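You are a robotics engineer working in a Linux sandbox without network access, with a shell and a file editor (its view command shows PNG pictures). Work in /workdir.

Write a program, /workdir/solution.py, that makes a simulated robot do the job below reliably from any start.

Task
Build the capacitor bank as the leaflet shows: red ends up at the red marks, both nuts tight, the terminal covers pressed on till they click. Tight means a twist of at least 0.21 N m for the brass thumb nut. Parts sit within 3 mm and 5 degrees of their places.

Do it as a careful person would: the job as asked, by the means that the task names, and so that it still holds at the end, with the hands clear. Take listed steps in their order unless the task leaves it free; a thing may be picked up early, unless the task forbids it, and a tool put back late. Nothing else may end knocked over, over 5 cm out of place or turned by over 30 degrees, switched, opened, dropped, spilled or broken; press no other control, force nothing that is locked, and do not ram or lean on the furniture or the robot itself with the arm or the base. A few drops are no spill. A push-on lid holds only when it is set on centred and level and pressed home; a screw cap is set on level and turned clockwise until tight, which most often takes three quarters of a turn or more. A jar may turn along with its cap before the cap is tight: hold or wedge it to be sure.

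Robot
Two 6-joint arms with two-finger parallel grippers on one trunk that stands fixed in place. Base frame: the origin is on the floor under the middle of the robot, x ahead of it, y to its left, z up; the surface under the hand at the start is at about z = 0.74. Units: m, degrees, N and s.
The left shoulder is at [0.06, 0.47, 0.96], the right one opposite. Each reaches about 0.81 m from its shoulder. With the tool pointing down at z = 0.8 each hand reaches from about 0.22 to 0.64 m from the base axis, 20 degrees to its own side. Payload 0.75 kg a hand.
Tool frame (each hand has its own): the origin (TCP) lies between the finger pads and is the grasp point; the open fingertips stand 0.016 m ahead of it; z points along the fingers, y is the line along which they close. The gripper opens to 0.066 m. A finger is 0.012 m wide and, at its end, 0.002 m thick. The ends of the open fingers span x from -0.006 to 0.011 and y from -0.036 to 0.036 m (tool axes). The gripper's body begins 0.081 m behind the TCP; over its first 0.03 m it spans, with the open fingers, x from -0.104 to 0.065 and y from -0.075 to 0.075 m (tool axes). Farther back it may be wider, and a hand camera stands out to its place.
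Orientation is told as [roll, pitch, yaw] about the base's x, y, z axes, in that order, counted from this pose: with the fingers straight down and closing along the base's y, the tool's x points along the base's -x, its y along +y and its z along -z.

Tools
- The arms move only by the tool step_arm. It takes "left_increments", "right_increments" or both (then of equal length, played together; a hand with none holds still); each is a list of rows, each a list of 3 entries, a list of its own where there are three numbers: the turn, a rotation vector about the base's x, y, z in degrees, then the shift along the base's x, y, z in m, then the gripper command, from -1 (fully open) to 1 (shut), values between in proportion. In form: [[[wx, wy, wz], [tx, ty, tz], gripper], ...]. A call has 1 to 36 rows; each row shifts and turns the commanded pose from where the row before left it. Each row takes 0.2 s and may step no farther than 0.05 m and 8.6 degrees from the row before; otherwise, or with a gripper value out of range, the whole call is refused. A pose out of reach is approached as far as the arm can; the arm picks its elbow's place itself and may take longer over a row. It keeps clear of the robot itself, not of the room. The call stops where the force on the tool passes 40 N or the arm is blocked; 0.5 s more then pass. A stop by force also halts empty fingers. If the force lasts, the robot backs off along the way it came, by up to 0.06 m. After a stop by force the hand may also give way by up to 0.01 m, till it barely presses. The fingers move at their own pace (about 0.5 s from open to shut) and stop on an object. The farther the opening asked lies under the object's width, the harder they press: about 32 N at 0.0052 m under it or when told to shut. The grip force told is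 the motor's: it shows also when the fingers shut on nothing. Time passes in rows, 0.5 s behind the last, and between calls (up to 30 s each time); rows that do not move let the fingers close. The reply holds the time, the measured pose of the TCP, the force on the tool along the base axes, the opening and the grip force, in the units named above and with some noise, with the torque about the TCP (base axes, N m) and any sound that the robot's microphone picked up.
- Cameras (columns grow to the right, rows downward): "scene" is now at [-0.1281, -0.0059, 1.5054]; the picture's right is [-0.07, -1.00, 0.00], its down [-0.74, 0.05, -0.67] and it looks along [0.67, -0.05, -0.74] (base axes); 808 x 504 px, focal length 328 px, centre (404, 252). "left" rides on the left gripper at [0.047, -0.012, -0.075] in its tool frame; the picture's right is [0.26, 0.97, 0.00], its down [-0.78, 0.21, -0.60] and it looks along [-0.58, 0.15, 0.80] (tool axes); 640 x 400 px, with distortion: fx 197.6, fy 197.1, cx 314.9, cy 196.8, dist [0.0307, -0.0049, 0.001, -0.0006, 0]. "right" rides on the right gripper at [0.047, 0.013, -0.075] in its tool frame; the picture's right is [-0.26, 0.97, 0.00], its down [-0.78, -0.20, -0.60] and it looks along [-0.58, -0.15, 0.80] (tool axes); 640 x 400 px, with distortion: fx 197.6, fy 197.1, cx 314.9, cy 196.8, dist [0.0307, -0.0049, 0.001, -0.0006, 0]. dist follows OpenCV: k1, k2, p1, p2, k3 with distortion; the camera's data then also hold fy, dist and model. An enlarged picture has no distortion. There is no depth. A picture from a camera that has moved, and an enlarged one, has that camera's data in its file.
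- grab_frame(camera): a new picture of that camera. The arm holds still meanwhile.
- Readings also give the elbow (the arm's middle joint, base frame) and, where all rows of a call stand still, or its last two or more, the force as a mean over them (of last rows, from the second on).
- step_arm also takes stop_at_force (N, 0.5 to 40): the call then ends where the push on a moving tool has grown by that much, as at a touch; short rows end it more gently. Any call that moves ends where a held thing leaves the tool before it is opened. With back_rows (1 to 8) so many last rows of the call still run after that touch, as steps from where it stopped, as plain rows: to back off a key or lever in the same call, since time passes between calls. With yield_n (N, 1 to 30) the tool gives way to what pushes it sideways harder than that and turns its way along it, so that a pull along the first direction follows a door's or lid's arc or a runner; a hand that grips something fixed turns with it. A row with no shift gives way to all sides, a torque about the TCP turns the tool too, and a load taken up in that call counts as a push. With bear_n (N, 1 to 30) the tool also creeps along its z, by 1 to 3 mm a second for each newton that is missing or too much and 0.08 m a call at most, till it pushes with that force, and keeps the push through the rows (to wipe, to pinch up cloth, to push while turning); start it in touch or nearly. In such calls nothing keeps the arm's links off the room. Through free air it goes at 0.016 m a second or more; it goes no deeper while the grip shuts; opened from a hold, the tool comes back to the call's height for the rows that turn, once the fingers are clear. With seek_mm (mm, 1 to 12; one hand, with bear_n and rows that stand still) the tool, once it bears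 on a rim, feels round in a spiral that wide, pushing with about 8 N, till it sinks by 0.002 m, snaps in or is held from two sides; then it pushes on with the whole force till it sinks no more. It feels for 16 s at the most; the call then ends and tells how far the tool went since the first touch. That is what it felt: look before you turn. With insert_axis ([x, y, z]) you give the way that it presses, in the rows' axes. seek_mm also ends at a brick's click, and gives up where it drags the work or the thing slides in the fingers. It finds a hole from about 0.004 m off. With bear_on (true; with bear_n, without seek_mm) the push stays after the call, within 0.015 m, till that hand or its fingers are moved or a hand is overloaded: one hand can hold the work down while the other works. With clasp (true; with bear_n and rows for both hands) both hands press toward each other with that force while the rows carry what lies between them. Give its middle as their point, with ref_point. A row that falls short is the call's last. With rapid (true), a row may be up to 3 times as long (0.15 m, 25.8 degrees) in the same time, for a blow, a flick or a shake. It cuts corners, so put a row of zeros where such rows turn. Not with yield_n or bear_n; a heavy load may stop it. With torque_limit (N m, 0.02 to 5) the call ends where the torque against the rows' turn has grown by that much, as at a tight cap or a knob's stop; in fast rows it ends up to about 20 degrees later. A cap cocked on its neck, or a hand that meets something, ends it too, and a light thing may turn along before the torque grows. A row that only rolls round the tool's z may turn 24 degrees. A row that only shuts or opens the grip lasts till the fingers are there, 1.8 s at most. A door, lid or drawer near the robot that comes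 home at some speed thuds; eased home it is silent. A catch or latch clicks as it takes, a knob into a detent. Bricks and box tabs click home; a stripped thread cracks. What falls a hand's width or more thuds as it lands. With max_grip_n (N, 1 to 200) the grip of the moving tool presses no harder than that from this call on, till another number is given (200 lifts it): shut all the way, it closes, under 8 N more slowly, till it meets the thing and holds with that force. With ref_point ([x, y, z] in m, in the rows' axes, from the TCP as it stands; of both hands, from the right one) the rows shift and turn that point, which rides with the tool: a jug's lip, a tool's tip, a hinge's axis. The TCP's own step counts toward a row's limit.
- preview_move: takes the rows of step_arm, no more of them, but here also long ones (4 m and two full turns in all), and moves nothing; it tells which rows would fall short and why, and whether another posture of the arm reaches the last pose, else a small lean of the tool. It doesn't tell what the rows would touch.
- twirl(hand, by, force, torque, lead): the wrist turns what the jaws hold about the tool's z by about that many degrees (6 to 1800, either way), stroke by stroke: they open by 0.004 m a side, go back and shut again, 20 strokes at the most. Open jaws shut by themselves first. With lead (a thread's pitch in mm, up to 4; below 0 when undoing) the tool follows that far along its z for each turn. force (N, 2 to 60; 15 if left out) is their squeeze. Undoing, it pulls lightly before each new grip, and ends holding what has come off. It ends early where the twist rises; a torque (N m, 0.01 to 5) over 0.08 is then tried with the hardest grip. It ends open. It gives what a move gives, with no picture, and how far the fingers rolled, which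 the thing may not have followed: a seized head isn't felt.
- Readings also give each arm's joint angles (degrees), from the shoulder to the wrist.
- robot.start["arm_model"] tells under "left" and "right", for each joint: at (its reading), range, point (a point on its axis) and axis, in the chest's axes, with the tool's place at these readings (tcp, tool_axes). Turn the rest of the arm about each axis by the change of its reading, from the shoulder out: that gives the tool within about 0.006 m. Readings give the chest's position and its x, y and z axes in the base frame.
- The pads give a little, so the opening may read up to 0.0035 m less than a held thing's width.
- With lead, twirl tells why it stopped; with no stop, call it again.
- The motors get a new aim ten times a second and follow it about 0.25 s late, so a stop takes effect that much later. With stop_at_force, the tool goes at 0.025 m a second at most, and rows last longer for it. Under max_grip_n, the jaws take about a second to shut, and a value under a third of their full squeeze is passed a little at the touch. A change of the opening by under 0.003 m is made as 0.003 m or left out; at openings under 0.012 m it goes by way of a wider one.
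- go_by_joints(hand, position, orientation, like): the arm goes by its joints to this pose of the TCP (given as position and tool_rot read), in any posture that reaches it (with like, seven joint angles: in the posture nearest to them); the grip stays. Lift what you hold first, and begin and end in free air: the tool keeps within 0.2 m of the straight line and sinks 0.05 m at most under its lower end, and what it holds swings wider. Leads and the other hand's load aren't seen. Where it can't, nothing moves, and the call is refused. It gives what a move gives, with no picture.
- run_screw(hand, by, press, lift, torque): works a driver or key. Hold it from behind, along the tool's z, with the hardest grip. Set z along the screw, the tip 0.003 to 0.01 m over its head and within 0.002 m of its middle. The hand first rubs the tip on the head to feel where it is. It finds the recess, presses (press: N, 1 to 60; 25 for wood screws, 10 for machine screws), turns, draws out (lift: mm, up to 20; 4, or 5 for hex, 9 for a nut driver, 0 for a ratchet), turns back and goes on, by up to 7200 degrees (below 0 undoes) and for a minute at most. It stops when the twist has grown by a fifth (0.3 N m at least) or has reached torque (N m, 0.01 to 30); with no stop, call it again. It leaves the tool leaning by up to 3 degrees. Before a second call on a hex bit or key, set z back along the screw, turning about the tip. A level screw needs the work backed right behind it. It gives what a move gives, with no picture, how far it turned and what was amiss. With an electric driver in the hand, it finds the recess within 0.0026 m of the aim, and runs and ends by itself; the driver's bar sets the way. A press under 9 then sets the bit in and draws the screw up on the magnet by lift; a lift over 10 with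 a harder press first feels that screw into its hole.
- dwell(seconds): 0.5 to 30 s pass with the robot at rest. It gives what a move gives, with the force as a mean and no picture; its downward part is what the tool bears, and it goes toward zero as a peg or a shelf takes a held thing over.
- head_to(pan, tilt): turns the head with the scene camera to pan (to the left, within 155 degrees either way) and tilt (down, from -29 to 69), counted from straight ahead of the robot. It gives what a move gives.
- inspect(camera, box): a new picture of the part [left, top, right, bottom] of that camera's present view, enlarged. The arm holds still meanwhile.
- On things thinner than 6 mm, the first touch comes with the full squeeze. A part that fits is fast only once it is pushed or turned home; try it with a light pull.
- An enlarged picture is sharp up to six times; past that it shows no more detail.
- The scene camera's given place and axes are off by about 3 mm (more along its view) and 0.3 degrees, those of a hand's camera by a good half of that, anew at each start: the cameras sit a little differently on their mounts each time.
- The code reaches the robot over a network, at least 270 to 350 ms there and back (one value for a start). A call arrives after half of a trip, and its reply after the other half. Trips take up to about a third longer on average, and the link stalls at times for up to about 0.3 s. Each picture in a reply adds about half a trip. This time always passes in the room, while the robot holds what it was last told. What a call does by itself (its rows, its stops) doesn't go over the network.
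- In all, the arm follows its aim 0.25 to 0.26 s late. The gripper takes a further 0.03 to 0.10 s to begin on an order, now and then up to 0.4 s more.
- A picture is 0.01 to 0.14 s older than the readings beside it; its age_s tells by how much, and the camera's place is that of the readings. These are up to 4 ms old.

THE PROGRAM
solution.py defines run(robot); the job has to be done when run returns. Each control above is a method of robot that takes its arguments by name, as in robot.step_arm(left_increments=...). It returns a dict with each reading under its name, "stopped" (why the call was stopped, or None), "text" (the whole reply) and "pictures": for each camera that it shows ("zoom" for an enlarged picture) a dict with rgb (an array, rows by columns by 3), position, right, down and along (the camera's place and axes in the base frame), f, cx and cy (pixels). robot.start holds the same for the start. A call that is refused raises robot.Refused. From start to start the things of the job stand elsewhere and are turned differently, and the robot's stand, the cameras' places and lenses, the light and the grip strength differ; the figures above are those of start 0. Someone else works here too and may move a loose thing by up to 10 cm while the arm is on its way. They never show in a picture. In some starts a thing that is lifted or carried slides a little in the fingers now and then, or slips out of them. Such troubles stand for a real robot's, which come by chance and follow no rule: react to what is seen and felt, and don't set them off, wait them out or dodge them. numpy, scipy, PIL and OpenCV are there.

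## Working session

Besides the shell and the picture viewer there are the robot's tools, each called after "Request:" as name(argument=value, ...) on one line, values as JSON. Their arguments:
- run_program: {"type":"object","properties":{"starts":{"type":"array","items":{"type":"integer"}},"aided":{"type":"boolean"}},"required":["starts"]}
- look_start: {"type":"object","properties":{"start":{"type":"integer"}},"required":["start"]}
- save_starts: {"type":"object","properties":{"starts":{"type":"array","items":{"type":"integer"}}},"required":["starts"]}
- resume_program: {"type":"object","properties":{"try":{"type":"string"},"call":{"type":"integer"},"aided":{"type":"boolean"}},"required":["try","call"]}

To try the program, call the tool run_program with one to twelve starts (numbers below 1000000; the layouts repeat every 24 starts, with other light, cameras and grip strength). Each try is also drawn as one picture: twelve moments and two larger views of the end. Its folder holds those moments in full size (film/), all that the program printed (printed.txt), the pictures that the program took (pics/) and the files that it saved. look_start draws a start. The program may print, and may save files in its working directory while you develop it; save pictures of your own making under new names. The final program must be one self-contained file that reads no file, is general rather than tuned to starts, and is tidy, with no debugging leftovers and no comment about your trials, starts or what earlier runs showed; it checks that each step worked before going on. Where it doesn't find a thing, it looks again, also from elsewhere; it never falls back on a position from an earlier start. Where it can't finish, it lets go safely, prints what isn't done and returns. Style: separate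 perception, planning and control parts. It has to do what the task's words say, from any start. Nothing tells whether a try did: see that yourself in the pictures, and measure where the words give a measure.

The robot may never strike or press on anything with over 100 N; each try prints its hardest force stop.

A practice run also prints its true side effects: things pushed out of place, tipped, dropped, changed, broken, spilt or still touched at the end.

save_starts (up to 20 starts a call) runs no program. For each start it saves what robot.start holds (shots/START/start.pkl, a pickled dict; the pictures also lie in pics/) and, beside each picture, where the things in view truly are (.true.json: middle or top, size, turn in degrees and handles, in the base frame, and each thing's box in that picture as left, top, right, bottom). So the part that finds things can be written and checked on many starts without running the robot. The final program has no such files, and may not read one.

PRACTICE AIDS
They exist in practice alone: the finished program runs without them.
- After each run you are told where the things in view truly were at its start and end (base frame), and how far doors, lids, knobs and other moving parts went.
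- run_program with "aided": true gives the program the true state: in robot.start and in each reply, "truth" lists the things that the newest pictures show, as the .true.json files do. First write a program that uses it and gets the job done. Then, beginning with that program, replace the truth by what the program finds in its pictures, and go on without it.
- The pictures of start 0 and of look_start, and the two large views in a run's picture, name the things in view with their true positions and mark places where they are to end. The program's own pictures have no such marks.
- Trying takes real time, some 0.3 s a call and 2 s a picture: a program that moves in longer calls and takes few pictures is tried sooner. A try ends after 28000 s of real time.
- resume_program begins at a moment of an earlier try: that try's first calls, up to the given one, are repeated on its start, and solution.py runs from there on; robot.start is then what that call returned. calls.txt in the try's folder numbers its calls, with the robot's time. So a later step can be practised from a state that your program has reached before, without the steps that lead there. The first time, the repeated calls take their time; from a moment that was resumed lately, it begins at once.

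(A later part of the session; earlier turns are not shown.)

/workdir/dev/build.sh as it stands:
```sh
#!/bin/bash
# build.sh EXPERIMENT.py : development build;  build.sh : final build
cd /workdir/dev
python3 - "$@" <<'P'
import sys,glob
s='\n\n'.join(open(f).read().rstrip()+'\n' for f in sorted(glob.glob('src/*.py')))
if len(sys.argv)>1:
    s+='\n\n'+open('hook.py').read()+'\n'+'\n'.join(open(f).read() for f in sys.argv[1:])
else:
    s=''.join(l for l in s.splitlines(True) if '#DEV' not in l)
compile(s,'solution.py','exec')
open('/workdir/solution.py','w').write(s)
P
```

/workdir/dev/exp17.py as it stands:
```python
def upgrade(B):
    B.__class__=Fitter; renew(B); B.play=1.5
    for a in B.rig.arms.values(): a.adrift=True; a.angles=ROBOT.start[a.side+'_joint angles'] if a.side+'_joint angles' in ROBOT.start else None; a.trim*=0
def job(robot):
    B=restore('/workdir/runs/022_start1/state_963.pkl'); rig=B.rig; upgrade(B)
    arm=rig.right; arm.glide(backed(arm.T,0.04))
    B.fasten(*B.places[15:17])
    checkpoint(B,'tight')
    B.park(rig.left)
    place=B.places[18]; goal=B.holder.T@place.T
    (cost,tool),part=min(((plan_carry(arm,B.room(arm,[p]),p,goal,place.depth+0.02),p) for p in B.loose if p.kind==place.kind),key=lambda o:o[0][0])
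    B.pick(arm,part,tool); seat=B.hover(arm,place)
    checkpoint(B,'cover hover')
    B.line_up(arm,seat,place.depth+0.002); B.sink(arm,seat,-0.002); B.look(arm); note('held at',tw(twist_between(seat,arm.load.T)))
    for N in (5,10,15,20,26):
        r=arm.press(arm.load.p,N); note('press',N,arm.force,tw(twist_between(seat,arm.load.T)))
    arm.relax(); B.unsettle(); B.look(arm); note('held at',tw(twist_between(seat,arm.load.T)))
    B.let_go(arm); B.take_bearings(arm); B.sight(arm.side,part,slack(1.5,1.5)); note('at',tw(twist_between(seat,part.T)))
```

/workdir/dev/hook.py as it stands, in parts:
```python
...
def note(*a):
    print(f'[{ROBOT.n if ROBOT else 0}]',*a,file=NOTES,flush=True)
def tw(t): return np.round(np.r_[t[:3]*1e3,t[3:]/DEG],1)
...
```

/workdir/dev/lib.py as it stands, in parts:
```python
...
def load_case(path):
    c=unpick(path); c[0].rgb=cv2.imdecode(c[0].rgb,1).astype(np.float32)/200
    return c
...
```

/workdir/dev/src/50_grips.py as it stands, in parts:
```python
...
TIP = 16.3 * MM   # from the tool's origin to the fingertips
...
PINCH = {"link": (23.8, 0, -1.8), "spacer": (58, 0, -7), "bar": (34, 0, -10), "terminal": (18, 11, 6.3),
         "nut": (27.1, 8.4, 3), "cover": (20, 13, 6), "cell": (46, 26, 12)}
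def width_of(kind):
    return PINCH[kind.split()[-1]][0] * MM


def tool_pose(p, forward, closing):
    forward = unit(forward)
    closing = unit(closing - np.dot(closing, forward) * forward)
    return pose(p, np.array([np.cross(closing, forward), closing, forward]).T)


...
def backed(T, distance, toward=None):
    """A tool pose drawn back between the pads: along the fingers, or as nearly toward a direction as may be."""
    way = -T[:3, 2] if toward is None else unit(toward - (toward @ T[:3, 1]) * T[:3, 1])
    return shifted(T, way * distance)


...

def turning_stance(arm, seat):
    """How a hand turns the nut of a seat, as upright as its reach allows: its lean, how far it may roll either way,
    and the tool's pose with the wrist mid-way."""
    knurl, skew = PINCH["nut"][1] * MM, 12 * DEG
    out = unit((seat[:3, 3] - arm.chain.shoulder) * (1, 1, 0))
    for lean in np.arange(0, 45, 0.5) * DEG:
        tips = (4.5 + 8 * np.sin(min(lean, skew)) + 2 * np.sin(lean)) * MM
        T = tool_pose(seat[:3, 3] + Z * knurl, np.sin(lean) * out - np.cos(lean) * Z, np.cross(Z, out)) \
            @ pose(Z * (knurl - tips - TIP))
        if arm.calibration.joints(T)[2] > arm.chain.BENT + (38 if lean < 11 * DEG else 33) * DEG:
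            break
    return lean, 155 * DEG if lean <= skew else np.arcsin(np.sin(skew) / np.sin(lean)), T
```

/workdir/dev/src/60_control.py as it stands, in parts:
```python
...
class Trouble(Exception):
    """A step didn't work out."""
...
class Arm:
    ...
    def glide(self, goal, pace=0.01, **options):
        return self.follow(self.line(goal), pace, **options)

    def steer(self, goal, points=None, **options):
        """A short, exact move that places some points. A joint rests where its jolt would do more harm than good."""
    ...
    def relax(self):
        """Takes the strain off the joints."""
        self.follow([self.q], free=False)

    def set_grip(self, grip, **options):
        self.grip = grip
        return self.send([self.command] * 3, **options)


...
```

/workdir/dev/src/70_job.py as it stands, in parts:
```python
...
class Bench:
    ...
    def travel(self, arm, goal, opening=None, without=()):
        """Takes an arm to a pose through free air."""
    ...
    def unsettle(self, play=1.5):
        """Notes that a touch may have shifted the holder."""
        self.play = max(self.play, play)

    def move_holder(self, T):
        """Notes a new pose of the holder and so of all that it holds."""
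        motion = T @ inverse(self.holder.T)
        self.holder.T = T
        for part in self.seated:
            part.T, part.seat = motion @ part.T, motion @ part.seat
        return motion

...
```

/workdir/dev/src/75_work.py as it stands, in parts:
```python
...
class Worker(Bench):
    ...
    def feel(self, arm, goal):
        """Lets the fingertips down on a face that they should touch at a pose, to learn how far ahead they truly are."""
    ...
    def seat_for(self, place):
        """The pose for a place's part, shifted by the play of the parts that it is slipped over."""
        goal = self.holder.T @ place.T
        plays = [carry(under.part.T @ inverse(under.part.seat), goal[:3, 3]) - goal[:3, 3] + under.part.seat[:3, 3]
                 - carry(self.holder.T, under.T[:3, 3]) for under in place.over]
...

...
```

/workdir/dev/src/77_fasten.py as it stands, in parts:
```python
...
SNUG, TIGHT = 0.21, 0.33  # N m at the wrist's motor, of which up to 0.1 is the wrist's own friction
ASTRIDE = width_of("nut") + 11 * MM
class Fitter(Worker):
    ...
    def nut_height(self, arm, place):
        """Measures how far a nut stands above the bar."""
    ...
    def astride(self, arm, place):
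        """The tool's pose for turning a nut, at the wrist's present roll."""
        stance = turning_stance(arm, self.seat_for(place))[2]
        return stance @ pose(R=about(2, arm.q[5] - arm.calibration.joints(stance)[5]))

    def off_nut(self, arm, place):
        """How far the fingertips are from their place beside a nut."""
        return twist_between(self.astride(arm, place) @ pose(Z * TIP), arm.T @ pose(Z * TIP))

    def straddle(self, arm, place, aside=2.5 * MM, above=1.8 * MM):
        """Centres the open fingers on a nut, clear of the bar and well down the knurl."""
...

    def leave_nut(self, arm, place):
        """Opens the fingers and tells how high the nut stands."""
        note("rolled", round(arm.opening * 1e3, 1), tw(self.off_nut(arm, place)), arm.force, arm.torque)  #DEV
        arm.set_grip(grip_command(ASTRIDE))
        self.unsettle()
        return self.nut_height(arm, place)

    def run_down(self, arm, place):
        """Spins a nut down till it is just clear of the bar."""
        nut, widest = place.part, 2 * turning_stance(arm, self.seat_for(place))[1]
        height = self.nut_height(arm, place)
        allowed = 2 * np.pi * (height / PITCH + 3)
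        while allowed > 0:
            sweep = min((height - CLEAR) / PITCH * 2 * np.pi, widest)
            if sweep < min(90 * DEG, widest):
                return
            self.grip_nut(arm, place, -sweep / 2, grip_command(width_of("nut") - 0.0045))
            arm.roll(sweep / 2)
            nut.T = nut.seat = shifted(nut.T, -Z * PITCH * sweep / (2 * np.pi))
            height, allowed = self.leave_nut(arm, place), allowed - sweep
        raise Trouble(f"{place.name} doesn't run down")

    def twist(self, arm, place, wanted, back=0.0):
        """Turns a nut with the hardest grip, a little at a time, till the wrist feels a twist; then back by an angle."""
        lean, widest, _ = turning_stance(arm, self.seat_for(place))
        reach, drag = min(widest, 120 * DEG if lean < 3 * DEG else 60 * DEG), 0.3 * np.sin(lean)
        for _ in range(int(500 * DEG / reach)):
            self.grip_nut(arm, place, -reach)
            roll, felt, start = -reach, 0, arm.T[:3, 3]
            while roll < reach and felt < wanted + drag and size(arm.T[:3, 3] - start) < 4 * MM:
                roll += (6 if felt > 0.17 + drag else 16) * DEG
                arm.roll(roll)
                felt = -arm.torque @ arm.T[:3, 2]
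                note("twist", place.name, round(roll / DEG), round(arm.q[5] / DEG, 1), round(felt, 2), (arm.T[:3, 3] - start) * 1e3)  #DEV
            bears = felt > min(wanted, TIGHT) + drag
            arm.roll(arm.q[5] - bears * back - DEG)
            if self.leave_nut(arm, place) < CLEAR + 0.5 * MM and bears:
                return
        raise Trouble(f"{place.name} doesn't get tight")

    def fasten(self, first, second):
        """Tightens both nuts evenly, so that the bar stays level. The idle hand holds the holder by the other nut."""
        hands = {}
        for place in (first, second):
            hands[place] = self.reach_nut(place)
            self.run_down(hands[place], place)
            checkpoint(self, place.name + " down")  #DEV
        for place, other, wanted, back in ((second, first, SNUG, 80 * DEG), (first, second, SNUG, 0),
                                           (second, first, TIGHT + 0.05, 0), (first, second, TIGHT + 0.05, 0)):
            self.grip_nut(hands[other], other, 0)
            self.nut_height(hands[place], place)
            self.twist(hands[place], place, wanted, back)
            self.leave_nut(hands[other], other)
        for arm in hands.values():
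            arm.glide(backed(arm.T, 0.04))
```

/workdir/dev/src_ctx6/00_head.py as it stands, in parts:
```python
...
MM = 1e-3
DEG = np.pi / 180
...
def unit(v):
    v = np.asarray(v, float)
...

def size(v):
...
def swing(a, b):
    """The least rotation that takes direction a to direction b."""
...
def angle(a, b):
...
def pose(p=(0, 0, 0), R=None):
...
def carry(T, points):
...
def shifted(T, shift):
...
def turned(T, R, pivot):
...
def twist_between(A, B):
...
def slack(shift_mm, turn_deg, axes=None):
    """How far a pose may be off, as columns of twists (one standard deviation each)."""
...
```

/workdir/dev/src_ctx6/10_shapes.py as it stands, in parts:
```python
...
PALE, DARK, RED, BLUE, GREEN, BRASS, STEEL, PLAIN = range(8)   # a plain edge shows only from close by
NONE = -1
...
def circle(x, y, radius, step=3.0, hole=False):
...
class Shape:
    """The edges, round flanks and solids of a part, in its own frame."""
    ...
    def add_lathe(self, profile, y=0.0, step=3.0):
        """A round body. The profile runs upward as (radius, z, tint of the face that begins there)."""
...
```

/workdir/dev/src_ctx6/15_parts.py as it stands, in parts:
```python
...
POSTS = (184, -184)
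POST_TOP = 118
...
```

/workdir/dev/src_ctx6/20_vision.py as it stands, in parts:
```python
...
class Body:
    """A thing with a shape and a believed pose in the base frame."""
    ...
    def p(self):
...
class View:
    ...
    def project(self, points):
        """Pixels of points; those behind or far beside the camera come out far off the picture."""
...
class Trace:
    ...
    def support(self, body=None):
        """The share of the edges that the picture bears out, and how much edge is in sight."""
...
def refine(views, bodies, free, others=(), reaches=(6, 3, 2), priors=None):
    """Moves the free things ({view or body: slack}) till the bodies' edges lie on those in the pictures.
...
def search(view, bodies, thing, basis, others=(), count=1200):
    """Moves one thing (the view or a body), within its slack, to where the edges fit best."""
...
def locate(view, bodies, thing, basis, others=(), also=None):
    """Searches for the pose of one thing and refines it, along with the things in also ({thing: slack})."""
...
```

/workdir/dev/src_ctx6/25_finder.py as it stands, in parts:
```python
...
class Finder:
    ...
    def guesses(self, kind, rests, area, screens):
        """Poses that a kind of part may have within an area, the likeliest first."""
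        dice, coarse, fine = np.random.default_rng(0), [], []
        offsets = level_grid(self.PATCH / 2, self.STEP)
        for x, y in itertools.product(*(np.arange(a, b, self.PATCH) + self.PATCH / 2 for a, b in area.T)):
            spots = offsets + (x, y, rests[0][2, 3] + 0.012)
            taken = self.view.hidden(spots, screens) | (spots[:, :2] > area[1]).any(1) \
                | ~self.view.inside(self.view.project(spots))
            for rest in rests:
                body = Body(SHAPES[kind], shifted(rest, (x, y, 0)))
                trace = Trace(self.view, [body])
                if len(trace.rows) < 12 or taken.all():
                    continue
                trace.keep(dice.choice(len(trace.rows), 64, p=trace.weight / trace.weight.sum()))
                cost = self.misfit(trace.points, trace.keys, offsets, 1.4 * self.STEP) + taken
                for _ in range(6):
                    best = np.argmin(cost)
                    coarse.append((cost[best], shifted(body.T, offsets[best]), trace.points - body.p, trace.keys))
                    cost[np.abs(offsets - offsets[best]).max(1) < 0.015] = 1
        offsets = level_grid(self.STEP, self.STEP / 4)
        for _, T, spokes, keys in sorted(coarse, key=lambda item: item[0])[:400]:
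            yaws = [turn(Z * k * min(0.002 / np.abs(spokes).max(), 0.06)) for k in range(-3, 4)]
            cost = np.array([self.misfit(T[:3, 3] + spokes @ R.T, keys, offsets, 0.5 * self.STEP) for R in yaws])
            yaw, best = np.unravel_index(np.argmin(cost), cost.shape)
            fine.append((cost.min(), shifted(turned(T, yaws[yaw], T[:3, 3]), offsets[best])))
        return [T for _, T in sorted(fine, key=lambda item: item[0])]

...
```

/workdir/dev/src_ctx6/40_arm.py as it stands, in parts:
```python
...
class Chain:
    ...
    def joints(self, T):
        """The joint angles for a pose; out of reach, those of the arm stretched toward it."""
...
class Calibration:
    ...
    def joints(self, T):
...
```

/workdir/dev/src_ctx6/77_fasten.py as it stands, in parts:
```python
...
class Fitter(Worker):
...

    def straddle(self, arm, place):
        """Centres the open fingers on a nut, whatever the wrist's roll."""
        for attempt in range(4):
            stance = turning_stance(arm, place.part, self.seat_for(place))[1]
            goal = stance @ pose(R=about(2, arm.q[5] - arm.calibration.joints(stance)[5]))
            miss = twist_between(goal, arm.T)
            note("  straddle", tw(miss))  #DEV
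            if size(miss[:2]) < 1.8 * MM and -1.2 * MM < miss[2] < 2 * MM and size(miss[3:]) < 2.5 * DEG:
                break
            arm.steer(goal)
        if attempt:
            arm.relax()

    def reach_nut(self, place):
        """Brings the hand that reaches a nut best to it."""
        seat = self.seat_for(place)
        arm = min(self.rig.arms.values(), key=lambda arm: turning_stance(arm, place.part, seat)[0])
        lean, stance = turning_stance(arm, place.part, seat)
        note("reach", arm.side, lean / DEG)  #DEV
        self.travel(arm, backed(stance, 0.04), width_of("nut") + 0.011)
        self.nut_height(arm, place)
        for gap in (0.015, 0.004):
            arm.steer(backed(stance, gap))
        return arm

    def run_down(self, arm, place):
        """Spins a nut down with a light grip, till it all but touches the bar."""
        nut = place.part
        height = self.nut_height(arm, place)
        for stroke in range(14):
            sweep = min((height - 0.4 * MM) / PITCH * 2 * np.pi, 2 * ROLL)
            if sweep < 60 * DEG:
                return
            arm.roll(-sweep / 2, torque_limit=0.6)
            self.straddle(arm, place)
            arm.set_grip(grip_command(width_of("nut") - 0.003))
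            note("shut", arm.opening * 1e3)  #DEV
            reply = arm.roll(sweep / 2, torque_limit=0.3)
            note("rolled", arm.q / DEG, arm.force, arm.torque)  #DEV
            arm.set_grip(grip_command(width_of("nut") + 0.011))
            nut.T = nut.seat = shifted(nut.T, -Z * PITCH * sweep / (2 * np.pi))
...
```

```bash
cd /workdir/dev; python3 - <<'P'
f='src/50_grips.py'; s=open(f).read()
a=s.index('def turning_stance')
s=s[:a]+'''def turning_stance(arm, seat, bend=35 * DEG):
    """The lean and the tool's pose for turning the nut of a seat: as upright as a bent elbow allows, the wrist mid-way."""
    knurl = PINCH["nut"][1] * MM
    out = unit((seat[:3, 3] - arm.chain.shoulder) * (1, 1, 0))
    for lean in np.arange(0, 45, 0.5) * DEG:
        tips = (4.2 + 12 * np.sin(lean)) * MM
        T = tool_pose(seat[:3, 3] + Z * knurl, np.sin(lean) * out - np.cos(lean) * Z, np.cross(Z, out)) \\
            @ pose(Z * (knurl - tips - TIP))
        if arm.calibration.joints(T)[2] > arm.chain.BENT + bend:
            break
    return lean, T


def plan_draw(arm, holder, seat):
    """The shift by which to draw an end of the holder nearer, so that a hand can stand upright over its nut."""
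    way = unit(0.35 * Y * np.sign(arm.chain.shoulder[1]) - X)
    for length in np.arange(0, 0.061, 0.003):
        if turning_stance(arm, shifted(seat, way * length), 47 * DEG)[0] == 0:
            break
    return way * length


def drawn(holder, point, shift):
    """The holder's pose after it was drawn by a point: it trails, and swivels about its far third."""
    pivot = holder.p + 0.6 * (holder.p - point)
    spoke = (point - pivot) * (1, 1, 0)
    return shifted(turned(holder.T, swing(spoke, spoke + shift), point), shift)
'''.replace("def plan_draw(arm, holder, seat)","def plan_draw(arm, seat)")
open(f,'w').write(s)

f='src/77_fasten.py'; s=open(f).read()
s=s.replace("turning_stance(arm, self.seat_for(place))[2]","turning_stance(arm, self.seat_for(place))[1]")
a=s.index('    def off_nut'); b=s.index('    def leave_nut')
s=s[:a]+'''    def straddle(self, arm, place):
        """Lowers the open fingers on both sides of a nut, clear of the bar and well down the knurl."""
        spare = 0.5 * max(place.part.p[2] - self.seat_for(place)[2, 3] - MM, 0)
        for attempt in range(7):
            goal, leeway = shifted(self.astride(arm, place), Z * spare), 0.25 * MM * attempt
            miss = twist_between(goal @ pose(Z * TIP), arm.T @ pose(Z * TIP))
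            note("  straddle", tw(miss))  #DEV
            if size(miss[:2]) < 1.8 * MM + leeway and abs(miss[2]) < 1.6 * MM + spare + leeway / 2 and size(miss[3:]) < 3 * DEG:
                return
            if size(miss[:2]) > 6 * MM and miss[2] < 0.012:
                break
            arm.steer(goal)
            arm.relax()
        raise Trouble(f"the fingers don't come to {place.name}")

    def reach_nut(self, arm, place):
        """Brings the open fingers to just above a nut."""
        lean, stance = turning_stance(arm, self.seat_for(place))
        note("reach", arm.side, lean / DEG)  #DEV
        self.travel(arm, backed(stance, 0.04), ASTRIDE)
        for gap in (0.025, 0.012):
            self.nut_height(arm, place)
            arm.glide(backed(self.astride(arm, place), gap))

    def draw_near(self, arm, place):
        """Slides an end of the holder toward a hand that would have to lean to turn its nut."""
        shift = plan_draw(arm, self.seat_for(place))
        if size(shift) > 0.012:
            self.reach_nut(arm, place)
            self.grip_nut(arm, place, 0)
            start = arm.T[:3, 3]
            arm.glide(shifted(arm.T, 1.1 * shift), 0.004, free=False)
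            arm.relax()
            note("drawn", shift * 1e3, (arm.T[:3, 3] - start) * 1e3)  #DEV
            self.move_holder(drawn(self.holder, place.part.p, (arm.T[:3, 3] - start) * (1, 1, 0)))
            self.unsettle(5)
            self.leave_nut(arm, place)
            arm.glide(backed(arm.T, 0.03))

    def feel_bar(self, arm, place):
        """Touches the bar beside a nut, so as to know how low the fingertips may go."""
        stance = self.astride(arm, place)
        corner = carry(stance, Z * TIP)[2] - 6 * MM * np.sin(angle(stance[:3, 2], -Z))
        self.feel(arm, shifted(stance, Z * (self.seat_for(place)[2, 3] - corner)))
        arm.glide(self.astride(arm, place), free=False)

    def grip_nut(self, arm, place, roll, grip=1.0):
        """Lifts the open fingers, rolls them to an angle, lowers them and shuts them on a nut."""
        if abs(roll - arm.q[5]) > 20 * DEG:
            arm.glide(backed(self.astride(arm, place), 0.009))
            arm.roll(roll)
        self.straddle(arm, place)
        arm.set_grip(grip)
        self.unsettle()
        if abs(arm.opening - width_of("nut")) > 2 * MM:
            raise Trouble(f"the fingers missed {place.name}")

'''+s[b:]
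s=s.replace('''tw(self.off_nut(arm, place)), arm.force''','''tw(twist_between(self.astride(arm, place), arm.T)), arm.force''')
s=s.replace('''        nut, widest = place.part, 2 * turning_stance(arm, self.seat_for(place))[1]
        height = self.nut_height(arm, place)
''','''        nut, height = place.part, self.nut_height(arm, place)
''').replace('''2 * np.pi, widest)
            if sweep < min(90 * DEG, widest):''','''2 * np.pi, 310 * DEG)
            if sweep < 90 * DEG:''')
s=s.replace('''        lean, widest, _ = turning_stance(arm, self.seat_for(place))
        reach, drag = min(widest, 120 * DEG if lean < 3 * DEG else 60 * DEG), 0.3 * np.sin(lean)
        for _ in range(int(500 * DEG / reach)):
            self.grip_nut(arm, place, -reach)
            roll, felt, start = -reach, 0, arm.T[:3, 3]
            while roll < reach and felt < wanted + drag and size(arm.T[:3, 3] - start) < 4 * MM:
                roll += (6 if felt > 0.17 + drag else 16) * DEG
''','''        for _ in range(6):
            self.grip_nut(arm, place, -60 * DEG)
            roll, felt, start = -60 * DEG, 0, arm.T[:3, 3]
            while roll < 130 * DEG and felt < wanted and size(arm.T[:3, 3] - start) < 4 * MM:
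                roll += (6 if felt > 0.17 else 16) * DEG
''').replace("bears = felt > min(wanted, TIGHT) + drag","bears = felt > min(wanted, TIGHT)")
s=s.replace('''        hands = {}
        for place in (first, second):
            hands[place] = self.reach_nut(place)
''','''        hands = {place: min(self.rig.arms.values(), key=lambda arm: size(place.part.p - arm.chain.shoulder))
                 for place in (first, second)}
        self.draw_near(hands[second], second)
        for place in (first, second):
            self.reach_nut(hands[place], place)
            self.feel_bar(hands[place], place)
''')
open(f,'w').write(s)
P
./build.sh exp17.py
```

```text
(no output)
```

Request:
resume_program(try="022_start1", call=963)

```text
start 1: the program ran to its end; ended at 1839 s after 132 calls; force stops 1, the hardest at 40 N; side effects: bank nut2 is still touched; picture: runs/031_start1/film.png
truly, at the start (base frame, m): capacitor cell middle [0.312, 0.274, 0.763], turned 149.0 degrees; capacitor cell middle [0.471, 0.228, 0.792], turned 74.0 degrees; capacitor cell middle [0.384, 0.044, 0.763], turned 109.0 degrees; capacitor cell middle [0.395, 0.152, 0.792], turned 102.0 degrees; capacitor cell middle [0.678, 0.145, 0.763], turned -29.0 degrees; capacitor cell middle [0.547, 0.228, 0.792], turned 130.0 degrees; link bar middle [0.329, -0.117, 0.756], turned 5.0 degrees; link bar middle [0.333, -0.168, 0.756], turned 2.0 degrees; link bar middle [0.337, -0.22, 0.756], turned 4.0 degrees; link bar middle [0.341, -0.272, 0.756], turned 6.0 degrees; link bar middle [0.344, -0.324, 0.756], turned 3.0 degrees; cell spacer middle [0.565, -0.13, 0.759], turned -93.0 degrees; clamp bar middle [0.642, -0.134, 0.761], turned -93.0 degrees; red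 terminal middle [0.665, -0.42, 0.756], turned -38.0 degrees; white terminal middle [0.575, -0.433, 0.756], turned 63.0 degrees; red terminal cover middle [0.505, -0.394, 0.751], turned 80.0 degrees
truly, at the end (base frame, m): capacitor cell middle [0.468, -0.053, 0.8], turned 149.0 degrees; capacitor cell middle [0.468, 0.001, 0.8], turned -125.0 degrees; capacitor cell middle [0.466, -0.156, 0.8], turned 149.0 degrees; capacitor cell middle [0.467, -0.104, 0.8], turned 27.0 degrees; capacitor cell middle [0.466, -0.26, 0.8], turned 148.0 degrees; capacitor cell middle [0.467, -0.208, 0.8], turned -173.0 degrees; link bar middle [0.469, -0.026, 0.757], turned 89.0 degrees; link bar middle [0.468, -0.234, 0.757], turned 89.0 degrees; cell spacer middle [0.466, -0.13, 0.822], turned -91.0 degrees; clamp bar middle [0.466, -0.13, 0.85], turned -91.0 degrees; red terminal middle [0.467, 0.0, 0.856], turned -6.0 degrees; white terminal middle [0.465, -0.26, 0.856], turned 87.0 degrees; red terminal cover middle [0.505, -0.394, 0.751], turned 80.0 degrees; brass thumb nut middle [0.464, -0.314, 0.861], turned -118.0 degrees; black terminal cover middle [0.439, -0.492, 0.751], turned -120.0 degrees; brass thumb nut middle [0.467, 0.054, 0.861], turned 147.0 degrees
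```

```bash
cd /workdir/dev; ./nt 031_start1 . | grep -v "sight\|bearings\|slid\|straddle\|feel" | cut -c1-120 | tail -150; grep -c straddle ../runs/031_start1/notes.txt; grep "  !" ../runs/031_start1/notes.txt | cut -c1-300
```

```text
[964] reach left 5.0
[965] travel left 1 [-0.4 -1.4 -2 0.3 0 0.2] q [-44.14 48.07 41.92 -3.3 86.31 -1.53]
[968] HEIGHT nut 2 8.48
[971] HEIGHT nut 2 8.91
[976] ! step_arm stopped in row 4 (left hand): the force on the tool passed its limit at 40 N (the readings are from aft
[977] drawn [-45.31 15.86 0] [0.17 -0.18 7.11]
[977] rolled 26.4 [1.7 -0.7 13.2 -1.1 -1.2 0] [17.9 -16.7 2.2] [0.43 0.39 -0.01]
[980] HEIGHT nut 2 8.5
[981] reach right 0.0
[982] travel right 1 [0 0.6 -3 -0.4 -0.1 -0.2] q [21.7 20.17 91.6 -2.13 69.94 0.73]
[985] HEIGHT nut 1 0.64
[988] HEIGHT nut 1 0.7
[1000] floor -0.04672532553529063 [0.17 0.87 -0.98]
[1003] HEIGHT nut 1 0.29
[1003] ===== nut 1 down t=1678 real=80
[1003] reach left 5.5
[1004] travel left 1 [-0.6 1.4 -3.4 0.5 0.2 0.1] q [-43.89 47.2 43.99 -3.53 84.84 -0.97]
[1007] HEIGHT nut 2 8.95
[1010] HEIGHT nut 2 8.75
[1023] floor -0.12747259168122138 [1.23 0.72 -1.3]
[1026] HEIGHT nut 2 8.72
[1032] rolled 26.4 [1.5 0.2 4.3 0 0.2 0.2] [11.7 -10 0.9] [0.24 0.28 0.08]
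[1035] HEIGHT nut 2 7.41
[1041] rolled 26.4 [1.6 -0.1 7.6 -0.2 0.1 0.2] [-3.4 2 0.4] [0.14 0.13 0.04]
[1044] HEIGHT nut 2 7.13
[1050] rolled 26.4 [0.1 0.1 6.6 -0.1 -0.4 -0.1] [-16.9 15.5 -3.7] [-0.31 -0.37 0.1]
[1053] HEIGHT nut 2 5.65
[1059] rolled 26.7 [0.8 0 1.4 0.2 0.2 0] [4 -4.4 0.5] [0 0 0.06]
[1062] HEIGHT nut 2 4.34
[1068] rolled 26.7 [0.2 0.2 2.6 -0.2 0 0.1] [3.8 -2.1 -2.1] [-0.25 -0.28 0.09]
[1071] HEIGHT nut 2 2.98
[1077] rolled 26.4 [0.3 -0.2 1.8 0.3 0.3 0] [1.2 -0.1 0.1] [-0.39 -0.34 0.11]
[1080] HEIGHT nut 2 2.2
[1086] rolled 26.7 [0.9 0.3 2.2 -0.3 -0.1 0.1] [-17.8 16.9 -5] [-0.27 -0.35 0.13]
[1089] HEIGHT nut 2 2.19
[1095] ! step_arm stopped in row 12 (left hand): the held thing left the tool; the commanded pose is now the measured on
[1095] Traceback (most recent call last):
 File "solution.py", line 2049, in run
 try: job(robot)
 ~~~^^^^^^^
 File "solution.py", line 2058, in job
 B.fasten(*B.places[15:17])
 ~~~~~~~~^^^^^^^^^^^^^^^^^^
 File "solution.py", line 1975, in fasten
 self.run_down(hands[place], place)
 ~~~~~~~~~~~~~^^^^^^^^^^^^^^^^^^^^^
 File "solution.py", line 1946, in run_down
 arm.roll(sweep / 2)
 ~~~~~~~~^^^^^^^^^^^
 File "solution.py", line 1412, in roll
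 raise Trouble(f"the {self.side} wrist was stopped: {reply['stopped']}")
<run_path>.Trouble: the left wrist was stopped: stopped in row 12 (left hand): the held thing left the tool; the command

18
[976]   ! step_arm stopped in row 4 (left hand): the force on the tool passed its limit at 40 N (the readings are from after the stop); the commanded pose is now the measured one ['stopped in row 4 (left hand): the force on the tool passed its limit at 40 N (the readings are from after the stop); th
[1095]   ! step_arm stopped in row 12 (left hand): the held thing left the tool; the commanded pose is now the measured one ['stopped in row 12 (left hand): the held thing left the tool; the commanded pose is now the measured one']
```

```bash
cd /workdir/dev; cat > an19.py <<'P'
exec(open('/workdir/dev/lib.py').read())
np.set_printoptions(precision=2,suppress=True,linewidth=200)
END=Shape().add_lathe([(4, POST_TOP - 7, STEEL), (4, POST_TOP - 1.5, STEEL), (3, POST_TOP, STEEL), (0, POST_TOP, NONE)],step=1)
END=Shape().add_lathe([(4, POST_TOP - 7, BRASS), (4, POST_TOP - 1.5, NONE), (3, POST_TOP, STEEL), (0, POST_TOP, NONE)],step=1) if 0 else END
ims=[]
for run in sys.argv[1:]:
  for f in sorted(glob.glob(f'/workdir/runs/{run}/c*_nut.pkl')):
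    v,nut,basis,others=load_case(f); holder=others[0]
    y=min(POSTS,key=lambda y:size(carry(holder.T,(0,y*MM,0.1))-nut.p)); foot=holder.T@pose((0,y*MM,0))
    locate(v,[nut],nut,basis,others); h0=nut.p[2]-foot[2,3]-0.1
    if h0>5*MM: continue
    v.T=shifted(v.T,(foot[:3,3]-nut.p)*(1,1,0)); nut.T=shifted(foot,Z*(nut.p[2]-foot[2,3]))
    end=Body(END,foot); oth=[b for b in others if b is not holder]
    search(v,[end],end,slack(np.array([0,0,0.8]),0),oth+[nut]); d=end.p[2]-foot[2,3]
    (tr,),sp=refine([v],[nut,end],{v:slack(1,0),end:slack(np.array([0.1,0.1,1.5]),0)},oth,reaches=(5,3,2),priors={end:foot})
    print(f.split('/')[-1][:5],y,'old %.2f new %.2f search %.2f'%(h0*1e3,(nut.p[2]-end.p[2]-0.1)*1e3,(h0-d)*1e3),'sup %.2f %.0f'%tr.support(end),'sd %.2f'%(np.sqrt(sp[end][2,2])*1e3))
    im=(255*np.clip(v.rgb,0,1)[:,:,::-1]**0.8).astype(np.uint8).copy(); c=v.project(carry(foot,(0,0,0.116))).astype(int)
    im=cv2.resize(im,None,fx=2,fy=2)
    for p in tr.pixels: cv2.circle(im,tuple((p*2+.5).round().astype(int).tolist()),1,(0,255,0),-1)
    ims.append(cv2.getRectSubPix(im,(200,200),tuple((c*2.0).tolist())))
ims=ims[::max(1,len(ims)//16)][:16]
while len(ims)%8: ims.append(ims[0]*0)
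cv2.imwrite('/tmp/a.jpg',np.vstack([np.hstack(ims[i:i+8]) for i in range(0,len(ims),8)]))
P
python3 an19.py 031_start1 027_start1 028_start1 | awk '{printf "%s | ", $0; if (NR%2==0) print ""}'
```

```text
c0985 -184 old 0.66 new 0.98 search 0.65 sup 0.42 67 sd 0.22 | c0988 -184 old 0.76 new 1.10 search 0.61 sup 0.47 68 sd 0.20 | 
c1003 -184 old 0.28 new 0.03 search -0.26 sup 0.48 70 sd 0.16 | c1062 184 old 4.33 new 3.35 search 3.61 sup 0.74 66 sd 0.19 | 
c1071 184 old 3.20 new 2.93 search 2.62 sup 0.77 67 sd 0.18 | c1080 184 old 2.21 new 1.89 search 1.92 sup 0.74 68 sd 0.18 | 
c1089 184 old 2.25 new 3.89 search 3.89 sup 0.40 66 sd 0.19 | c0968 -184 old 0.87 new 0.96 search 0.12 sup 0.58 67 sd 0.24 | 
c0971 -184 old 0.78 new 1.03 search 1.70 sup 0.57 68 sd 0.20 | c0976 -184 old 0.42 new 0.11 search -0.27 sup 0.54 70 sd 0.16 | 
c1050 184 old 3.87 new 3.03 search 2.72 sup 0.80 66 sd 0.17 | c1058 184 old 3.12 new 1.92 search 1.22 sup 0.71 68 sd 0.17 | 
c1064 184 old 2.04 new 0.52 search 0.31 sup 0.67 71 sd 0.18 | c1070 184 old 0.88 new 0.03 search 0.39 sup 0.57 64 sd 0.12 | 
c0969 -184 old 0.67 new 0.89 search 0.28 sup 0.57 68 sd 0.24 | c0972 -184 old 0.71 new 0.84 search 0.54 sup 0.49 69 sd 0.20 | 
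c0984 -184 old 0.79 new 0.14 search 0.16 sup 0.51 70 sd 0.16 | c0990 -184 old 0.50 new 0.14 search -0.35 sup 0.55 71 sd 0.17 | 
c1037 184 old 3.99 new 3.22 search 3.11 sup 0.74 67 sd 0.19 | c1045 184 old 3.26 new 3.16 search 2.71 sup 0.86 67 sd 0.19 | 
c1056 184 old 3.81 new 2.98 search 3.14 sup 0.67 67 sd 0.18 | c1059 184 old 3.54 new 2.56 search 2.31 sup 0.68 66 sd 0.15 | 
c1063 184 old 3.13 new 2.43 search 2.13 sup 0.63 62 sd 0.12 | c1070 184 old 2.02 new 2.07 search 2.31 sup 0.71 68 sd 0.20 | 
c1082 184 old 2.96 new 1.57 search 0.88 sup 0.48 70 sd 0.21 | c1085 184 old 2.64 new 1.10 search 0.74 sup 0.55 68 sd 0.16 | 
c1090 184 old 1.49 new 1.03 search 0.66 sup 0.51 64 sd 0.12 | c1101 184 old 3.17 new 2.82 search 2.75 sup 0.47 67 sd 0.21 | 
c1104 184 old 1.93 new 0.95 search 0.79 sup 0.48 66 sd 0.15 | c1108 184 old 1.42 new 0.92 search 0.67 sup 0.61 63 sd 0.12 | 
c1115 184 old 0.82 new 0.64 search 0.46 sup 0.52 72 sd 0.18 | c1125 184 old 0.97 new 0.16 search 0.02 sup 0.54 67 sd 0.12 | 
c1137 184 old 1.23 new 0.73 search -0.06 sup 0.49 72 sd 0.18 | c1140 184 old 1.87 new 0.28 search 0.01 sup 0.54 68 sd 0.15 | 
c1144 184 old 1.35 new 1.12 search 0.63 sup 0.44 63 sd 0.13 | c1155 184 old 0.90 new 0.59 search -0.17 sup 0.53 72 sd 0.18 | 
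c1158 184 old 1.08 new 0.16 search -0.28 sup 0.50 67 sd 0.14 | c1162 184 old 0.59 new 0.13 search 0.10 sup 0.58 64 sd 0.12 | 
c1173 184 old 1.62 new 1.05 search 0.44 sup 0.47 70 sd 0.20 | c1176 184 old 1.13 new 0.21 search 0.06 sup 0.57 70 sd 0.15 | 
c1180 184 old 0.73 new 0.12 search -0.10 sup 0.58 66 sd 0.12 | c1187 184 old 0.80 new 0.17 search 0.07 sup 0.52 65 sd 0.12 | 
c1205 -184 old 1.72 new 1.05 search 0.88 sup 0.49 66 sd 0.24 | c1208 -184 old 1.07 new 0.85 search -0.15 sup 0.50 69 sd 0.20 | 
c1213 -184 old 1.62 new 0.27 search -0.57 sup 0.56 70 sd 0.17 | c1220 -184 old 0.54 new -0.09 search -0.33 sup 0.65 74 sd 0.16 | 
c1236 184 old 0.90 new 0.05 search -0.23 sup 0.64 33 sd 0.11 | c1250 184 old 1.30 new 1.39 search 1.19 sup 0.62 69 sd 0.23 | 
c1259 184 old 1.41 new 1.19 search 0.35 sup 0.52 70 sd 0.20 | 
```

View /tmp/a.jpg

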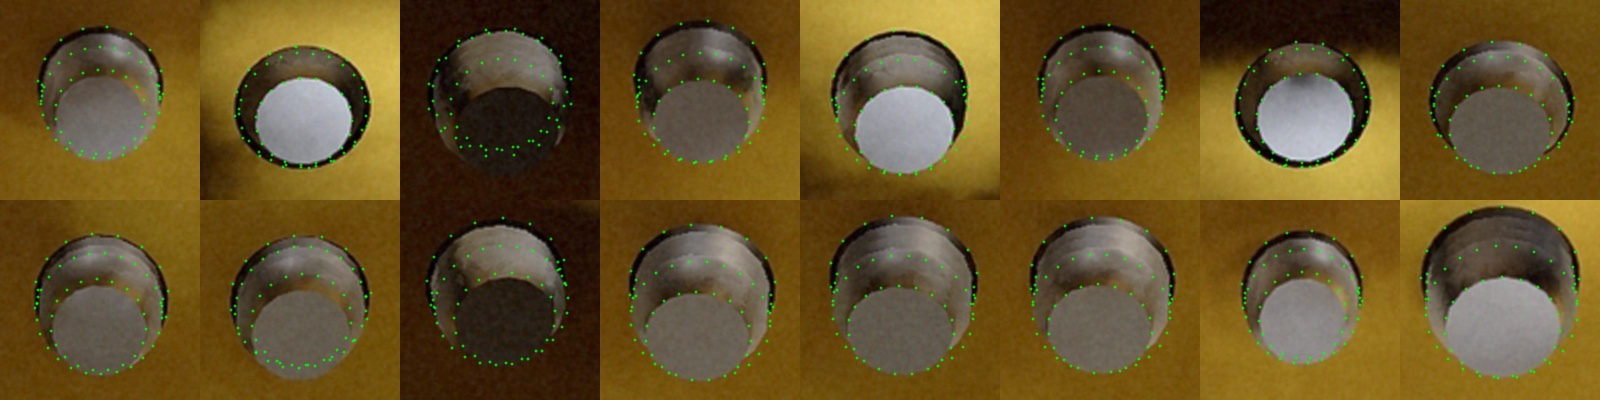

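```bash
cd /workdir/dev; wc -l src/*; cat build.sh; cat src/77_fasten.py
```

```text
   95 src/00_head.py
  180 src/10_shapes.py
   80 src/15_parts.py
  308 src/20_vision.py
  150 src/25_finder.py
  111 src/40_arm.py
   69 src/45_room.py
  234 src/50_grips.py
  255 src/60_control.py
  117 src/70_job.py
  224 src/75_work.py
  141 src/77_fasten.py
 1964 total
#!/bin/bash
# build.sh EXPERIMENT.py : development build;  build.sh : final build
cd /workdir/dev
python3 - "$@" <<'P'
import sys,glob
s='\n\n'.join(open(f).read().rstrip()+'\n' for f in sorted(glob.glob('src/*.py')))
if len(sys.argv)>1:
    s+='\n\n'+open('hook.py').read()+'\n'+'\n'.join(open(f).read() for f in sys.argv[1:])
else:
    s=''.join(l for l in s.splitlines(True) if '#DEV' not in l)
compile(s,'solution.py','exec')
open('/workdir/solution.py','w').write(s)
P
# ======================================================================================
# Control: screwing down the nuts and pressing on the covers
# ======================================================================================

PITCH = 1.25 * MM
CLEAR = 1.4 * MM          # a nut that is seen this high over the bar surely still runs free
SNUG, TIGHT = 0.21, 0.33  # N m at the wrist's motor, of which up to 0.1 is the wrist's own friction
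ASTRIDE = width_of("nut") + 11 * MM


class Fitter(Worker):
    """The robot's skills with parts that have to be made fast."""

    def nut_height(self, arm, place):
        """Measures how far a nut stands above the bar."""
        nut = place.part
        self.take_bearings(arm)
        if not self.sight(arm.side, nut, slack(np.array([0.4, 0.4, 1.5]), np.array([0.4, 0.4, 0]))):
            raise Trouble(f"{place.name} doesn't show on its post")
        seat = self.seat_for(place)
        nut.T = nut.seat = shifted(seat, Z * (nut.p[2] - seat[2, 3]))
        note("HEIGHT", place.name, round((nut.p[2] - seat[2, 3]) * 1e3, 2))  #DEV
        return nut.p[2] - seat[2, 3]

    def astride(self, arm, place):
        """The tool's pose for turning a nut, at the wrist's present roll."""
        stance = turning_stance(arm, self.seat_for(place))[1]
        return stance @ pose(R=about(2, arm.q[5] - arm.calibration.joints(stance)[5]))

    def straddle(self, arm, place):
        """Lowers the open fingers on both sides of a nut, clear of the bar and well down the knurl."""
        spare = 0.5 * max(place.part.p[2] - self.seat_for(place)[2, 3] - MM, 0)
        for attempt in range(7):
            goal, leeway = shifted(self.astride(arm, place), Z * spare), 0.25 * MM * attempt
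            miss = twist_between(goal @ pose(Z * TIP), arm.T @ pose(Z * TIP))
            note("  straddle", tw(miss))  #DEV
            if size(miss[:2]) < 1.8 * MM + leeway and abs(miss[2]) < 1.6 * MM + spare + leeway / 2 and size(miss[3:]) < 3 * DEG:
                return
            if size(miss[:2]) > 6 * MM and miss[2] < 0.012:
                break
            arm.steer(goal)
            arm.relax()
        raise Trouble(f"the fingers don't come to {place.name}")

    def reach_nut(self, arm, place):
        """Brings the open fingers to just above a nut."""
        lean, stance = turning_stance(arm, self.seat_for(place))
        note("reach", arm.side, lean / DEG)  #DEV
        self.travel(arm, backed(stance, 0.04), ASTRIDE)
        for gap in (0.025, 0.012):
            self.nut_height(arm, place)
            arm.glide(backed(self.astride(arm, place), gap))

    def draw_near(self, arm, place):
        """Slides an end of the holder toward a hand that would have to lean to turn its nut."""
        shift = plan_draw(arm, self.seat_for(place))
        if size(shift) > 0.012:
            self.reach_nut(arm, place)
            self.grip_nut(arm, place, 0)
            start = arm.T[:3, 3]
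            arm.glide(shifted(arm.T, 1.1 * shift), 0.004, free=False)
            arm.relax()
            note("drawn", shift * 1e3, (arm.T[:3, 3] - start) * 1e3)  #DEV
            self.move_holder(drawn(self.holder, place.part.p, (arm.T[:3, 3] - start) * (1, 1, 0)))
            self.unsettle(5)
            self.leave_nut(arm, place)
            arm.glide(backed(arm.T, 0.03))

    def feel_bar(self, arm, place):
        """Touches the bar beside a nut, so as to know how low the fingertips may go."""
        stance = self.astride(arm, place)
        corner = carry(stance, Z * TIP)[2] - 6 * MM * np.sin(angle(stance[:3, 2], -Z))
        self.feel(arm, shifted(stance, Z * (self.seat_for(place)[2, 3] - corner)))
        arm.glide(self.astride(arm, place), free=False)

    def grip_nut(self, arm, place, roll, grip=1.0):
        """Lifts the open fingers, rolls them to an angle, lowers them and shuts them on a nut."""
        if abs(roll - arm.q[5]) > 20 * DEG:
            arm.glide(backed(self.astride(arm, place), 0.009))
            arm.roll(roll)
        self.straddle(arm, place)
        arm.set_grip(grip)
        self.unsettle()
        if abs(arm.opening - width_of("nut")) > 2 * MM:
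            raise Trouble(f"the fingers missed {place.name}")

    def leave_nut(self, arm, place):
        """Opens the fingers and tells how high the nut stands."""
        note("rolled", round(arm.opening * 1e3, 1), tw(twist_between(self.astride(arm, place), arm.T)), arm.force, arm.torque)  #DEV
        arm.set_grip(grip_command(ASTRIDE))
        self.unsettle()
        return self.nut_height(arm, place)

    def run_down(self, arm, place):
        """Spins a nut down till it is just clear of the bar."""
        nut, height = place.part, self.nut_height(arm, place)
        allowed = 2 * np.pi * (height / PITCH + 3)
        while allowed > 0:
            sweep = min((height - CLEAR) / PITCH * 2 * np.pi, 310 * DEG)
            if sweep < 90 * DEG:
                return
            self.grip_nut(arm, place, -sweep / 2, grip_command(width_of("nut") - 0.0045))
            arm.roll(sweep / 2)
            nut.T = nut.seat = shifted(nut.T, -Z * PITCH * sweep / (2 * np.pi))
            height, allowed = self.leave_nut(arm, place), allowed - sweep
        raise Trouble(f"{place.name} doesn't run down")

    def twist(self, arm, place, wanted, back=0.0):
        """Turns a nut with the hardest grip, a little at a time, till the wrist feels a twist; then back by an angle."""
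        for _ in range(6):
            self.grip_nut(arm, place, -60 * DEG)
            roll, felt, start = -60 * DEG, 0, arm.T[:3, 3]
            while roll < 130 * DEG and felt < wanted and size(arm.T[:3, 3] - start) < 4 * MM:
                roll += (6 if felt > 0.17 else 16) * DEG
                arm.roll(roll)
                felt = -arm.torque @ arm.T[:3, 2]
                note("twist", place.name, round(roll / DEG), round(arm.q[5] / DEG, 1), round(felt, 2), (arm.T[:3, 3] - start) * 1e3)  #DEV
            bears = felt > min(wanted, TIGHT)
            arm.roll(arm.q[5] - bears * back - DEG)
            if self.leave_nut(arm, place) < CLEAR + 0.5 * MM and bears:
                return
        raise Trouble(f"{place.name} doesn't get tight")

    def fasten(self, first, second):
        """Tightens both nuts evenly, so that the bar stays level. The idle hand holds the holder by the other nut."""
        hands = {place: min(self.rig.arms.values(), key=lambda arm: size(place.part.p - arm.chain.shoulder))
                 for place in (first, second)}
        self.draw_near(hands[second], second)
        for place in (first, second):
            self.reach_nut(hands[place], place)
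            self.feel_bar(hands[place], place)
            self.run_down(hands[place], place)
            checkpoint(self, place.name + " down")  #DEV
        for place, other, wanted, back in ((second, first, SNUG, 80 * DEG), (first, second, SNUG, 0),
                                           (second, first, TIGHT + 0.05, 0), (first, second, TIGHT + 0.05, 0)):
            self.grip_nut(hands[other], other, 0)
            self.nut_height(hands[place], place)
            self.twist(hands[place], place, wanted, back)
            self.leave_nut(hands[other], other)
        for arm in hands.values():
            arm.glide(backed(arm.T, 0.04))
```

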